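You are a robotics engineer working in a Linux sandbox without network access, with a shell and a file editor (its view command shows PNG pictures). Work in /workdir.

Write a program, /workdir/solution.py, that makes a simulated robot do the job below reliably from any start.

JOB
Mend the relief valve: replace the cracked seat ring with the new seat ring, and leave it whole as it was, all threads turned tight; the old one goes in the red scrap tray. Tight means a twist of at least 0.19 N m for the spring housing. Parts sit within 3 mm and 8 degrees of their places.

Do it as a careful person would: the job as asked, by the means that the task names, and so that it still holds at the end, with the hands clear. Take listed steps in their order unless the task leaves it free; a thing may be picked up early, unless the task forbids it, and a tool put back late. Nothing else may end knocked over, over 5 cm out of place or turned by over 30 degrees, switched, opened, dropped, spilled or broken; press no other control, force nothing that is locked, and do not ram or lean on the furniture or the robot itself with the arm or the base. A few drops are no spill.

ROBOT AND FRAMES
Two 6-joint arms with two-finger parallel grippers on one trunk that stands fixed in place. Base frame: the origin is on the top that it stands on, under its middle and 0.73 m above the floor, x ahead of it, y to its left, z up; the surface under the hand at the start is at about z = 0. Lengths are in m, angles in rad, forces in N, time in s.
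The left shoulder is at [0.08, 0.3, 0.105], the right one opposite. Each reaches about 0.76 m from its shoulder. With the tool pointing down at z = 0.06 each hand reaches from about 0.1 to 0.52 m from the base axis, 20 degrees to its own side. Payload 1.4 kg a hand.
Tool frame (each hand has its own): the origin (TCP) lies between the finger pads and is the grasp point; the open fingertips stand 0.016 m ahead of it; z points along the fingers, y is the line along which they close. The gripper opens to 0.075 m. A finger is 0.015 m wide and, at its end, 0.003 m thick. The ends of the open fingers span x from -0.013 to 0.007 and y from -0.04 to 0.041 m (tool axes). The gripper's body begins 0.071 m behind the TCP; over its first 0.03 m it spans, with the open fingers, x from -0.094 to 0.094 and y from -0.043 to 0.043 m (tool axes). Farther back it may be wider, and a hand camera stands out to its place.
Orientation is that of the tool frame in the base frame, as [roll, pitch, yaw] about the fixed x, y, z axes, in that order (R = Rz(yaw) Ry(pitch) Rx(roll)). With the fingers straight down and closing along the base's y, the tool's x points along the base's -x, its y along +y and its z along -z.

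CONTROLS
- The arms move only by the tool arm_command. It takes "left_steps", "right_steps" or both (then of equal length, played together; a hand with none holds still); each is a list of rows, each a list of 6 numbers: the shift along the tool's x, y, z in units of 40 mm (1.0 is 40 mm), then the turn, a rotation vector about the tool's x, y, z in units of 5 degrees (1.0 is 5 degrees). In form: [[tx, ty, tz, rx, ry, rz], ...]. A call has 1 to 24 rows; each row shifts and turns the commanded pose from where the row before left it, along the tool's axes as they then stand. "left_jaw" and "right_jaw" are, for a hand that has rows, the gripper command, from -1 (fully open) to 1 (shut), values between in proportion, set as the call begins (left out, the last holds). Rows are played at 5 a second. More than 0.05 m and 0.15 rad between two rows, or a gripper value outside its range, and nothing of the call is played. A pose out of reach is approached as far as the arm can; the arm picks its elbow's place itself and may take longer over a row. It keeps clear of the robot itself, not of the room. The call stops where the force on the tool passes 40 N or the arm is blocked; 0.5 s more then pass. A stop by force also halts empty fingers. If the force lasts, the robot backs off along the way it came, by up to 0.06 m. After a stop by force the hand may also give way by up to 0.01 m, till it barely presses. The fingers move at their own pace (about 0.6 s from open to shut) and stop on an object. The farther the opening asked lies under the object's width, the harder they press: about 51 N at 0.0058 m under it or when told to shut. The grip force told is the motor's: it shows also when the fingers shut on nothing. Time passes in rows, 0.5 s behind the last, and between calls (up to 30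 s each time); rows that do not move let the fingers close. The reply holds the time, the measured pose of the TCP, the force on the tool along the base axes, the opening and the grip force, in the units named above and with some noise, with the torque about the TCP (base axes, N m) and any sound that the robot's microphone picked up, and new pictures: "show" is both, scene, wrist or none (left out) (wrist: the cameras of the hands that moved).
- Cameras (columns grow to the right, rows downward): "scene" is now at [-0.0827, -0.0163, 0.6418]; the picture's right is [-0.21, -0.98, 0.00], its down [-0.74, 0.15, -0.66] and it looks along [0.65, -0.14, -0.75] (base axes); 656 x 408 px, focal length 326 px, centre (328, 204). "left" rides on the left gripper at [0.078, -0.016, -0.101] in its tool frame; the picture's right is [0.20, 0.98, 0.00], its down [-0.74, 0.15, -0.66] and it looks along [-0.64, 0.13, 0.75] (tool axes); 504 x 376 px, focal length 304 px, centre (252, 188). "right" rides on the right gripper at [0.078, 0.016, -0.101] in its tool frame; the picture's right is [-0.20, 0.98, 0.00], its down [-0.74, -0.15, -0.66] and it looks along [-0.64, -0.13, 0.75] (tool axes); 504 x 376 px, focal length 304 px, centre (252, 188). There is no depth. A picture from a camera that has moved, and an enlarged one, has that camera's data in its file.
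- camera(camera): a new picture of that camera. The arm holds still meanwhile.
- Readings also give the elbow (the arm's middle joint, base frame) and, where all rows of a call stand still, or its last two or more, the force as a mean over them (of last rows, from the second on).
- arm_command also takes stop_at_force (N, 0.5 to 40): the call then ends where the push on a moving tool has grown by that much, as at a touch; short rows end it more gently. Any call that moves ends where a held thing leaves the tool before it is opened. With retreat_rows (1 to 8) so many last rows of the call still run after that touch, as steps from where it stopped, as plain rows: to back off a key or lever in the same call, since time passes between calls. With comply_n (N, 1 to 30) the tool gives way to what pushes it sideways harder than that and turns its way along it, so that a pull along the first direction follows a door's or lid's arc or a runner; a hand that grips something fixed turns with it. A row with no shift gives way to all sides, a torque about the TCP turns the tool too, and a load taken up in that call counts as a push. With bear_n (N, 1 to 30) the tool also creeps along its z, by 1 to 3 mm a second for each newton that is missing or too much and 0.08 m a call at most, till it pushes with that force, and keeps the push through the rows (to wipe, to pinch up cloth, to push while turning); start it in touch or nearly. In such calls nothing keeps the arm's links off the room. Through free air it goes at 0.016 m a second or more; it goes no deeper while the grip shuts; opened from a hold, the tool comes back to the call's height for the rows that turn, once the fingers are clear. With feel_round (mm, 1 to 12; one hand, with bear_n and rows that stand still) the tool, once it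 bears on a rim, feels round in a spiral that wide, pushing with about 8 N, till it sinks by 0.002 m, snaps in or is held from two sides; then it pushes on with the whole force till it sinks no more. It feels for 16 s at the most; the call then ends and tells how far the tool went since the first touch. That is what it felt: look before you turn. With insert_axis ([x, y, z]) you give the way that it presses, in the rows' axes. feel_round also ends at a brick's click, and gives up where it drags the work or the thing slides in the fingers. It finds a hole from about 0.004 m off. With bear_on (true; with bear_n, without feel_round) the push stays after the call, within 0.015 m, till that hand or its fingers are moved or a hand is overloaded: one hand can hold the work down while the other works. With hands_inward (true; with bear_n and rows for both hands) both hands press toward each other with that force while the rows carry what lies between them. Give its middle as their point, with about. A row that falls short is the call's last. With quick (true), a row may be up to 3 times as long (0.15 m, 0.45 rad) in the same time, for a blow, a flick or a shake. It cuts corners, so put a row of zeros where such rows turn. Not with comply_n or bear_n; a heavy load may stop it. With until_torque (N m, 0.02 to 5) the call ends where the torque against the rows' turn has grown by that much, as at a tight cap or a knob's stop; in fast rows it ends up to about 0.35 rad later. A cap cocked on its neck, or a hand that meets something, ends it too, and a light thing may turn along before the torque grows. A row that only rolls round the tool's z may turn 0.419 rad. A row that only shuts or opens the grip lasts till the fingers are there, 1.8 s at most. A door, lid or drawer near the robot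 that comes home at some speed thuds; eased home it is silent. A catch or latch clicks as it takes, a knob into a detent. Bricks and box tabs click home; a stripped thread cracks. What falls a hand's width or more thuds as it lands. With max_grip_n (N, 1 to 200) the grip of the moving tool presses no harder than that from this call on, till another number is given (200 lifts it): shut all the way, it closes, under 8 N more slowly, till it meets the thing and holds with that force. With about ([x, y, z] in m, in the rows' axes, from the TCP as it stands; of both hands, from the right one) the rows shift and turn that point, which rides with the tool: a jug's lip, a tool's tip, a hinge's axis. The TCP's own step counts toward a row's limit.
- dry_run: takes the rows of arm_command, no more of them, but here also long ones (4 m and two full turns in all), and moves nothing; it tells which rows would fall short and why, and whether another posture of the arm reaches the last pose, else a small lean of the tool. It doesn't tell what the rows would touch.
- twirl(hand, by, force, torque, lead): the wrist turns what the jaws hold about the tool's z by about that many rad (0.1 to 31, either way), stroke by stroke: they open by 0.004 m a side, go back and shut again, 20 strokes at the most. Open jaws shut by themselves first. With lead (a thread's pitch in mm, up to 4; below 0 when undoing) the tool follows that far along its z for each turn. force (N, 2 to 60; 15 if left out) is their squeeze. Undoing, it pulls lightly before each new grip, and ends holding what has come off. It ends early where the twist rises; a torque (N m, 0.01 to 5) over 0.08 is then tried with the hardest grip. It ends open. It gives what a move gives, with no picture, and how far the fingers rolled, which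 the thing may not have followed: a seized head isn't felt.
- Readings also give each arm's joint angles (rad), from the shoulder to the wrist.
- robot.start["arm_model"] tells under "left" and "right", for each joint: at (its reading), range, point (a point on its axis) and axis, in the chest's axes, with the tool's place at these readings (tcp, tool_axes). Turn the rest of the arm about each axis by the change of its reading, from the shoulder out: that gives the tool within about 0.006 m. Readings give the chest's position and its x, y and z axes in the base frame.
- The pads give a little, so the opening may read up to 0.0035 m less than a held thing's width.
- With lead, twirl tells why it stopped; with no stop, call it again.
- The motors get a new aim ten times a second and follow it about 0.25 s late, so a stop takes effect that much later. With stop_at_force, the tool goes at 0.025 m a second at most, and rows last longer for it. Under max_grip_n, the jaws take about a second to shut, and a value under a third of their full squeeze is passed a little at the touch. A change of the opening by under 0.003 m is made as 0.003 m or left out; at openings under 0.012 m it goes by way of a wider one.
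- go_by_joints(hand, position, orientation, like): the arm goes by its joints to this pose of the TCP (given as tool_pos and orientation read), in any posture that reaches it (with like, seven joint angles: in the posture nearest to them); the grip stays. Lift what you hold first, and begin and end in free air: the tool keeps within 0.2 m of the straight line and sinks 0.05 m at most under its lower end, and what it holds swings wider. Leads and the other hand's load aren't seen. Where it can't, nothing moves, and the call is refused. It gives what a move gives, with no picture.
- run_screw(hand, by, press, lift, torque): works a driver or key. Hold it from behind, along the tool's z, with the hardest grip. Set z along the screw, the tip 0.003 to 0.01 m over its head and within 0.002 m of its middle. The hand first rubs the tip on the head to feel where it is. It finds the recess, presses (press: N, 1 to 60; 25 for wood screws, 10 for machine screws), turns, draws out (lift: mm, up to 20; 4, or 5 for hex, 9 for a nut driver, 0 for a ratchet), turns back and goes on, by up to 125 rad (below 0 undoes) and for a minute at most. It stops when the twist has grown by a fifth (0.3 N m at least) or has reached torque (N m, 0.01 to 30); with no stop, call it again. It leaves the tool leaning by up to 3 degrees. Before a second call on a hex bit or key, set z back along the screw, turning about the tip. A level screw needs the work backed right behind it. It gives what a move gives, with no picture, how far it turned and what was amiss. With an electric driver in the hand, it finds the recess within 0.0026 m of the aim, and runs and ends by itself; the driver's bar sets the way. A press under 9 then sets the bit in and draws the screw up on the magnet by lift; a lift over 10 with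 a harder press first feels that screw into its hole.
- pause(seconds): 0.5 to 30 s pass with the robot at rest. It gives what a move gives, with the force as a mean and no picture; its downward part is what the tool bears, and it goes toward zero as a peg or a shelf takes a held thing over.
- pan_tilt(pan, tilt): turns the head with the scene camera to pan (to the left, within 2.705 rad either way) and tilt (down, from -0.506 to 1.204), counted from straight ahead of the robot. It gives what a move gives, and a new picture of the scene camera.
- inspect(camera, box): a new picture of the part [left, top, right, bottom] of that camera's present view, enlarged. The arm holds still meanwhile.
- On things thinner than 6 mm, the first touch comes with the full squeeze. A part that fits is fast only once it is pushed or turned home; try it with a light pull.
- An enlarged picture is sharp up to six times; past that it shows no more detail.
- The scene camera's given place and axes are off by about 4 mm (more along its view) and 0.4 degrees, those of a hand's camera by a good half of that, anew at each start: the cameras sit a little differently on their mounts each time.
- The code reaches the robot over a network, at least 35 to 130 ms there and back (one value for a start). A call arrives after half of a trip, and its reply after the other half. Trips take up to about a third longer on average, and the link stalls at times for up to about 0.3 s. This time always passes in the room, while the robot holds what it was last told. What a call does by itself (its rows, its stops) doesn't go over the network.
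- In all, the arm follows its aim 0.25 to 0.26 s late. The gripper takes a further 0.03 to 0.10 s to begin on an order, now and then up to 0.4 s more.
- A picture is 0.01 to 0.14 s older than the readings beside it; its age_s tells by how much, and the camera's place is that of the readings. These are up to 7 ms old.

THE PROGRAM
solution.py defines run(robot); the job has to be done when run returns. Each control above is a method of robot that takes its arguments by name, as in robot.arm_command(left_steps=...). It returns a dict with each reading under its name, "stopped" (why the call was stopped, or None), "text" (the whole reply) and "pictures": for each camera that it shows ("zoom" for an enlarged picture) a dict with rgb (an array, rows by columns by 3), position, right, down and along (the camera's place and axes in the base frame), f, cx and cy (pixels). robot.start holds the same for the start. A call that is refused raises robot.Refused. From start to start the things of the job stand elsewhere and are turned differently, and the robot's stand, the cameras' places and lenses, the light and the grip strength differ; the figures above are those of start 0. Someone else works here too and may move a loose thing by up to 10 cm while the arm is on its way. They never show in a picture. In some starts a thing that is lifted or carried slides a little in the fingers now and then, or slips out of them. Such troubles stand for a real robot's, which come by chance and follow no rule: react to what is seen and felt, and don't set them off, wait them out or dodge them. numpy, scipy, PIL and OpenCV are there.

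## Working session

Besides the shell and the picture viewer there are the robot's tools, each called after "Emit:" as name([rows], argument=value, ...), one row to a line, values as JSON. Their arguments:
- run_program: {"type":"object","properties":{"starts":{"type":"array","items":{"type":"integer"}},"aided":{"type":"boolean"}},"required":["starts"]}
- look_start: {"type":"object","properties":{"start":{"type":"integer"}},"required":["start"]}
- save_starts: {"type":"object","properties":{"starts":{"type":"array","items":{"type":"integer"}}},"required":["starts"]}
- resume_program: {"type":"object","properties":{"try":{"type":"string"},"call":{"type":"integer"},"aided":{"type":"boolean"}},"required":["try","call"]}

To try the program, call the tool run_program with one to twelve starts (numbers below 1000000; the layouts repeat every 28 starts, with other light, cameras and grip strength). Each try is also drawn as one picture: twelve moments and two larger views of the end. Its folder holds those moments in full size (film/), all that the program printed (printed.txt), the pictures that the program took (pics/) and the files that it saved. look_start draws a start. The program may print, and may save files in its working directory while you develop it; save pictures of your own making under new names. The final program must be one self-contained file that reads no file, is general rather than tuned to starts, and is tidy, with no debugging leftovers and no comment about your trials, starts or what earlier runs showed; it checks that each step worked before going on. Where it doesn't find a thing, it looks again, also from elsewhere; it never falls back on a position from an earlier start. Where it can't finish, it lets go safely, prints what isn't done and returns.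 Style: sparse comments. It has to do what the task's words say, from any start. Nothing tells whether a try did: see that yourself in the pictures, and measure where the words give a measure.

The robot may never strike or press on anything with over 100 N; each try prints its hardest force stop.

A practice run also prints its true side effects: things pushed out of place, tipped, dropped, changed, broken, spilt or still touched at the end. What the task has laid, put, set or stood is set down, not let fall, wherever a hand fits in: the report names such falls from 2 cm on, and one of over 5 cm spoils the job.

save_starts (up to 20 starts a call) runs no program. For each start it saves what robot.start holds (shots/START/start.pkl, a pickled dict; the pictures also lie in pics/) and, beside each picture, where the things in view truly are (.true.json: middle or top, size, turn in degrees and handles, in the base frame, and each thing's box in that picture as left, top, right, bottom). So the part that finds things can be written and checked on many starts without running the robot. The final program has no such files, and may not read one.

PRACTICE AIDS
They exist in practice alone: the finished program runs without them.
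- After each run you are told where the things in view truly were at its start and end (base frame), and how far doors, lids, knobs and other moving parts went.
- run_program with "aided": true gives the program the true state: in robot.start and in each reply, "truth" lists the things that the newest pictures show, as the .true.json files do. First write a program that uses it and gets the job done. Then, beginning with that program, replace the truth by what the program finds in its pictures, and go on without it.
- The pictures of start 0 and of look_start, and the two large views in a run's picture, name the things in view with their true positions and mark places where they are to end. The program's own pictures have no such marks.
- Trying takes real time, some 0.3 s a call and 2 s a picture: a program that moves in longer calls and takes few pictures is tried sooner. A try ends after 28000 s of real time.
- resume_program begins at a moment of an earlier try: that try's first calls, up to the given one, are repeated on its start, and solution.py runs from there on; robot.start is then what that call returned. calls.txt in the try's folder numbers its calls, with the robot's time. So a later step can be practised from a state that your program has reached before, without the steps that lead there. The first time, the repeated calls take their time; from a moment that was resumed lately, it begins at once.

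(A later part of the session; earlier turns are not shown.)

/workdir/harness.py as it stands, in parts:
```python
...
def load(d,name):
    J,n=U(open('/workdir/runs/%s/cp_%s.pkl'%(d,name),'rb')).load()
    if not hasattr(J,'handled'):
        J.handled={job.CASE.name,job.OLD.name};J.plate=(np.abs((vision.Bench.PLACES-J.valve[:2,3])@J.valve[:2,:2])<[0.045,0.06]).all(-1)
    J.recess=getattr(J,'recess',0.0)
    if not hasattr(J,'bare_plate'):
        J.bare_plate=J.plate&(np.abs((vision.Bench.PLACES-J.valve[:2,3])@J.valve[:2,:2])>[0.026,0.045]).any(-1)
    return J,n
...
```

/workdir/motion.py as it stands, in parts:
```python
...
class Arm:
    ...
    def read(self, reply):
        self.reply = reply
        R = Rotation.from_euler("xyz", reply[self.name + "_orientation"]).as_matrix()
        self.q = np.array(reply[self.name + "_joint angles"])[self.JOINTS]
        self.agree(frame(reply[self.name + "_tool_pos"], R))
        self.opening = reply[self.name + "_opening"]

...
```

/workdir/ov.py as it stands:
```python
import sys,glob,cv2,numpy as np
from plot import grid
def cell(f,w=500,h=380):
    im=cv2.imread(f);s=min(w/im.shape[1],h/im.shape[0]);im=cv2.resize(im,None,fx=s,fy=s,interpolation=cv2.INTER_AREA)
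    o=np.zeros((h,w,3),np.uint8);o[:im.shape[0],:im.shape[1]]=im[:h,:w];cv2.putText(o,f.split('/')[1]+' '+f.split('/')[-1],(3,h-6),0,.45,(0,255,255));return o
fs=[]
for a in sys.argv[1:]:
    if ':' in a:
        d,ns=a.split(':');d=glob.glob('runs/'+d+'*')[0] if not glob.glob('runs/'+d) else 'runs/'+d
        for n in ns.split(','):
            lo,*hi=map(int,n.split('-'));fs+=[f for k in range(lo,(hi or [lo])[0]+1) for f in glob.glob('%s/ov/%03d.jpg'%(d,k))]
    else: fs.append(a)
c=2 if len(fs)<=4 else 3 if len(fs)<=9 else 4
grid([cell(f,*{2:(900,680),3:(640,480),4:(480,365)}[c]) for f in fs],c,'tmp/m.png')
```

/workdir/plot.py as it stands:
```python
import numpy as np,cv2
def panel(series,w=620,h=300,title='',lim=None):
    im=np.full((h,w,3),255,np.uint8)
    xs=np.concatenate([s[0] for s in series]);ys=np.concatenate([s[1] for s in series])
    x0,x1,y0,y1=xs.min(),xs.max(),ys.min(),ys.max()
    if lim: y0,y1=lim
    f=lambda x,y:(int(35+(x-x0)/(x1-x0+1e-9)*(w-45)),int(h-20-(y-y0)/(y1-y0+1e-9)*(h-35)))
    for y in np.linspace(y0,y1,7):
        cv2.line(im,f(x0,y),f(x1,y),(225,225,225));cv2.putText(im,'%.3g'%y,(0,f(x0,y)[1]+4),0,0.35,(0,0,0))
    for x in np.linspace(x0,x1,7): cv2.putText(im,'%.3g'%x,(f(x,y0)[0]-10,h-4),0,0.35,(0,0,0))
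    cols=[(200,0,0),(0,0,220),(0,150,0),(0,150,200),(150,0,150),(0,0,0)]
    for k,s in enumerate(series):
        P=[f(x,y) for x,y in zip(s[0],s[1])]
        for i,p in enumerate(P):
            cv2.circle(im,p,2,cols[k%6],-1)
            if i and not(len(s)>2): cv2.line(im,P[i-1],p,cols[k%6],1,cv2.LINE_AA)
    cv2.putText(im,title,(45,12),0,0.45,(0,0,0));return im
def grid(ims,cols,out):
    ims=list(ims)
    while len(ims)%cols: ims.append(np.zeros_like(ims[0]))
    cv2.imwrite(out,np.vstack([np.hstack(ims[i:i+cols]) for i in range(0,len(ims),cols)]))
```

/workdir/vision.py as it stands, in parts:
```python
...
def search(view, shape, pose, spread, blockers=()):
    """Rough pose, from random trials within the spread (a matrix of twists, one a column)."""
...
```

Emit:
run_program(starts=[4059,4060], aided=true)

```text
start 4059: the program ran to its end; ended at 281 s after 168 calls; force stops 0; side effects: rf poppet is still touched; picture: runs/088_start4059/film.png
truly, at the start (base frame, m): new seat ring middle [0.257, 0.035, 0.006], turned -170.0 degrees; spring housing middle [0.33, 0.18, 0.097], turned -90.0 degrees; scrap top [0.281, -0.084, 0.004], turned -75.0 degrees; ear defenders middle [0.42, -0.31, 0.041], turned -78.0 degrees; small parts board middle [0.34, 0.4, 0.015], turned -90.0 degrees; relief valve leaflet middle [0.565, 0.151, 0.133], turned -100.0 degrees; red scrap tray middle [0.281, -0.084, 0.018], turned -75.0 degrees; hex key set middle [0.54, 0.6, 0.014], turned -80.0 degrees; spring clamp middle [0.369, 0.7, 0.012], turned -20.0 degrees
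truly, at the end (base frame, m): new seat ring middle [0.257, 0.035, 0.006], turned -170.0 degrees; valve poppet middle [0.368, -0.295, 0.165], turned -150.0 degrees; spring plate middle [0.368, -0.295, 0.15], turned -151.0 degrees; valve spring middle [0.368, -0.295, 0.169], turned -151.0 degrees; spring button middle [0.368, -0.295, 0.193], turned -151.0 degrees; spring housing middle [0.382, 0.047, 0.047], turned -105.0 degrees; cracked seat ring middle [0.283, -0.08, 0.01], turned -125.0 degrees; scrap top [0.28, -0.085, 0.004], turned -74.0 degrees; ear defenders middle [0.42, -0.31, 0.041], turned -78.0 degrees; small parts board middle [0.34, 0.4, 0.015], turned -90.0 degrees; red scrap tray middle [0.28, -0.085, 0.018], turned -74.0 degrees; spring clamp middle [0.369, 0.7, 0.012], turned -20.0 degrees; hex key set middle [0.54, 0.6, 0.014], turned -80.0 degrees; relief valve leaflet middle [0.565, 0.151, 0.133], turned -100.0 degrees

start 4060: the program ran to its end; ended at 302 s after 166 calls; force stops 0; side effects: none; picture: runs/088_start4060/film.png
truly, at the start (base frame, m): spring housing middle [0.33, -0.02, 0.097], turned -90.0 degrees; scrap top [0.259, -0.209, 0.004], turned -99.0 degrees; small parts board middle [0.34, 0.2, 0.015], turned -90.0 degrees; red scrap tray middle [0.259, -0.209, 0.018], turned -99.0 degrees; hex key set middle [0.54, 0.4, 0.014], turned -80.0 degrees; spring clamp middle [0.369, 0.5, 0.012], turned -20.0 degrees; ear defenders middle [0.42, -0.51, 0.041], turned -78.0 degrees; relief valve leaflet middle [0.572, -0.092, 0.133], turned -87.0 degrees
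truly, at the end (base frame, m): new seat ring middle [0.396, -0.013, 0.006], turned -110.0 degrees; valve poppet middle [0.419, 0.066, 0.011], turned -42.0 degrees; spring plate middle [0.417, 0.051, 0.013], turned -21.0 degrees; valve spring middle [0.419, 0.075, 0.011], turned -12.0 degrees; spring button middle [0.133, -0.12, 0.009], turned -124.0 degrees; spring housing middle [0.192, 0.009, 0.047], turned -55.0 degrees; cracked seat ring middle [0.355, 0.018, 0.018], turned 30.0 degrees; scrap top [0.259, -0.209, 0.004], turned -99.0 degrees; small parts board middle [0.34, 0.2, 0.015], turned -90.0 degrees; ear defenders middle [0.42, -0.51, 0.041], turned -78.0 degrees; red scrap tray middle [0.259, -0.209, 0.018], turned -99.0 degrees; spring clamp middle [0.369, 0.5, 0.012], turned -20.0 degrees; hex key set middle [0.54, 0.4, 0.014], turned -80.0 degrees; relief valve leaflet middle [0.572, -0.092, 0.133], turned -87.0 degrees
motion.Trouble: the poppet and spring cannot be found
```

```bash
cd /workdir && for s in 4059 4060; do grep "TR\|== scrap" runs/088_start$s/log.txt | cut -c1-170; done
```

```text
[127 244] == scrap_old_ring
[149 264] TR ['go', 'travel'] [ 45.76 265.85 142.66] [-5.2, 2.8, -4.3] [0.281, -0.084] [0.331, 0.18, 0.131]
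[151 267] TR ['go', 'travel'] [ -2.53   3.84 143.83] [0.3, 1.9, -0.5] [0.281, -0.084] [0.284, -0.081, 0.13]
[153 268] TR ['go', 'travel'] [-3.61  4.76 88.59] [2.3, -5.0, 2.0] [0.281, -0.084] [0.283, -0.079, 0.074]
[156 270] TR ['go', 'scrap'] [-3.74  4.02 34.54] [-0.2, 0.0, 3.4] [0.281, -0.084] [0.283, -0.08, 0.021]
[158 272] TR ['go', 'touch_down'] [-3.33  4.34 23.26] [2.1, -4.5, 8.8] [0.281, -0.084] [0.283, -0.08, 0.01]
[160 272] TR ['rest', 'release'] [-4.21  3.66 23.99] [-0.5, 2.6, -1.9] [0.281, -0.084] [0.283, -0.08, 0.01]
[162 274] TR ['jaws', 'release'] [-4.11  3.68 24.07] [0.1, 0.3, -0.1] [0.28, -0.085] [0.283, -0.08, 0.01]
[164 275] TR ['go', 'travel'] [ -4.03   5.91 138.65] [-4.8, 8.5, -4.3] [0.28, -0.085] [0.283, -0.08, 0.01]
[166 280] TR ['go', 'travel'] [ 36.49 539.86 140.07] [5.0, 0.8, 2.9] [0.28, -0.085] [0.283, -0.08, 0.01]
```

```bash
cd /workdir && grep -v "stroke\|choose" runs/088_start4060/log.txt | sed -n '9,48p' | cut -c1-150; python - <<'E'
import pickle,numpy as np
np.set_printoptions(precision=1,suppress=True,linewidth=200)
M=pickle.load(open('runs/088_start4060/mot.pkl','rb'))
L=open('runs/088_start4060/log.txt').read()
import re
n=int(re.search(r'\[(\d+) \d+\]   SOUND',L)[1])
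for m in M:
    if n-8<=m['n']<=n+6:
        T=m['pose'];print(m['n'],m['h'][0],T[:3,3]*1e3,'z',(T[:3,2]*100),'op %.1f'%(m['op']*1e3),m['grip'])
E
```

```text
[16 13]   fit008 calibrate.s sup 0.90 [11.8 13.9 -4.6 33.  -1.8 44.4]
[18 15]   fit009 calibrate.s sup 0.91 [ 2.1 -0.7  1.7 -4.4 -4.7  0.3]
[21 22]   fit010 calibrate.s sup 0.96 [-3.  -2.8 -4.7 15.3 36.6 -5.2]
[23 25]   fit011 calibrate.s sup 0.85 [-2.3 -0.4 -2.6 -3.1 13.4 -2.3]
[25 28]   fit012 calibrate.s sup 0.96 [ 0.2  1.1  1.3  2.3 -3.6  2.7]
[25 28] == remove_housing
[27 29]   fit013 reach_housing.s sup 0.96 [-0.5  1.8  0.2  2.6 -0.2  1.2]
[82 200]   fit014 see_held sup 0.87 [ 0.2 -0.3  1.3  2.8  2.5  0. ]
[82 200] held [29.68  0.65 69.25] axis [-0.43 -0.   -0.9 ] op 44.5
[84 202]   fit015 see_held sup 0.90 [ 0.2 -1.   0.1  0.8 -1.5 -0. ]
[84 202] held [29.71  0.71 68.98] axis [-0.43 -0.   -0.9 ] op 44.5
[84 202] lift risen 12.2 slid [ 0.03  0.06 -0.27 -1.01 -1.83 -0.61] op 44.5
[88 206]   fit016 see_held sup 0.86 [ 0.  -1.  -0.  -0.5  1.3 -0. ]
[88 206] held [29.77  0.79 68.9 ] axis [-0.43 -0.01 -0.9 ] op 44.5
[92 211]   fit017 see_held sup 0.79 [ 0.4 -1.4  0.3  5.9 -5.9 -0. ]
[92 211] held [29.55  0.79 68.23] axis [-0.42 -0.   -0.91] op 44.5
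[98 217]   fit018 park_housing sup 0.87 [ 0.  -2.4  1.9  0.   0.   0. ]
[100 222] == remove_poppet
[104 228]   fit019 see_seated.s sup 0.93 [-5.6 -4.2  0.4 -0.9 14.1 -4.5]
[104 228]   fit020 see_seated sup 0.82 [ 0.6 -0.9 -0.6  1.6  1.   0.1]
[104 228] seated [ 0.61 -0.9  -0.63  1.58  1.03  0.07] True
[105 228]   fit021 sight_boss.s sup 0.96 [-0.2  0.3  0.2  0.5  1.7  1.5]
[107 229]   fit022 sight_boss.s sup 0.94 [-0.1 -0.6  0.   0.2  0.4  0.7]
[113 236]   fit023 sight_boss.s sup 0.94 [ 0.7  0.8  0.3 -0.1  0.1  2.7]
[114 236]   fit024 see_held sup 0.89 [ -0.3  -0.4  -0.1  13.8 -10.   -0.1]
[114 236] held [1.38 0.38 9.8 ] axis [-0.57 -0.02 -0.82] op 26.9
[116 238]   fit025 see_held sup 0.86 [  0.4  -0.3   0.  -10.1  -9.4   0.1]
[116 238] held [1.09 0.53 9.89] axis [-0.56 -0.02 -0.83] op 26.9
[116 238] lift risen 11.1 slid [ -0.29   0.16   0.09  -3.85 -13.16   2.12] op 26.9
[118 240]   fit026 see_held sup 0.88 [ 0.3 -0.7  0.  -6.  -5.3  0.1]
[118 240] held [ 0.76  0.67 10.18] axis [-0.56 -0.03 -0.83] op 26.9
[122 246]   fit027 see_held sup 0.27 [  1.4  -0.   -1.    3.  -26.   -0. ]
[122 246]   fit028 see_held sup 0.45 [  1.3   0.1  -4.9   6.  -83.3  -0.3]
[122 246] held [ 0.76  0.67 10.18] axis [-0.56 -0.03 -0.83] op 24.5
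[122 246] the poppet and spring slipped out of the fingers
[125 253]   fit029 see_held sup 0.25 [  0.   -1.1  -1.1 -19.7  -4.1   0. ]
[125 253]   fit030 see_held sup 0.38 [  0.5  -0.4  -4.7 -74.5 -11.6  -0.2]
[125 253] held [ 0.76  0.67 10.18] axis [-0.56 -0.03 -0.83] op 24.5
[137 272]   fit031 see_seated.s sup 0.90 [ 0.4  1.2 -0.6  1.2  1.4  3. ]
[137 272]   fit032 see_seated sup 0.11 [ -0.2   0.3  -0.9  -1.2 -21.2  -0. ]Traceback (most recent call last):
  File "<stdin>", line 6, in <module>
TypeError: 'NoneType' object is not subscriptable
```

```bash
cd /workdir && python - <<'E'
import pickle,numpy as np
np.set_printoptions(precision=1,suppress=True,linewidth=200)
M=pickle.load(open('runs/088_start4060/mot.pkl','rb'))
for m in M:
    if 112<=m['n']<=132:
        T=m['pose'];print(m['n'],m['h'][0],T[:3,3]*1e3,'z',(T[:3,2]*100),'op %.1f'%(m['op']*1e3),m['grip'])
E
python ov.py 088_start4060:26-31 && python -c "
import cv2;i=cv2.imread('/workdir/tmp/m.png');cv2.imwrite('/workdir/tmp/m.png',cv2.resize(i,None,fx=.75,fy=.75,interpolation=cv2.INTER_AREA))"
```

```text
112 l [324.5 -15.2  82.8] z [ 26.6 -50.3 -82.3] op 26.9 14.4
115 l [323.6 -15.5  93.8] z [ 26.1 -49.9 -82.6] op 26.9 14.9
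117 l [322.8 -15.  120.3] z [ 25.6 -49.3 -83.1] op 26.9 14.3
119 l [322.8 -15.4 137.2] z [ 25.5 -49.4 -83.1] op 28.2 0.0
120 l [363.2 325.5 142.6] z [ 57.    4.5 -82. ] op 24.5 14.6
121 l [363.2 325.7 142.5] z [ 57.    4.6 -82. ] op 24.5 15.6
123 l [ 129.3 -106.9  142.1] z [  8.5 -56.4 -82.1] op 24.5 15.6
124 l [ 128.7 -106.8   41.9] z [  9.4 -56.2 -82.2] op 24.5 15.1
126 l [ 129.3 -106.9   20.4] z [  7.6 -56.4 -82.3] op 24.5 15.4
127 l [ 128.8 -113.6   18.9] z [  7.9 -59.  -80.3] op 24.5 15.6
128 l [ 128.7 -114.    20.1] z [  8.  -59.3 -80.1] op 24.5 14.9
129 l [ 127.8 -114.    20.1] z [  7.6 -59.3 -80.2] op 49.6 0.1
130 l [124.9 -87.7  54.3] z [  7.6 -59.4 -80.1] op 49.6 0.1
131 l [125.  -87.3  77.9] z [  7.6 -59.3 -80.2] op 49.6 0.1
132 l [126.4 -88.7 166.2] z [  7.8 -59.4 -80.1] op 49.6 0.0
```

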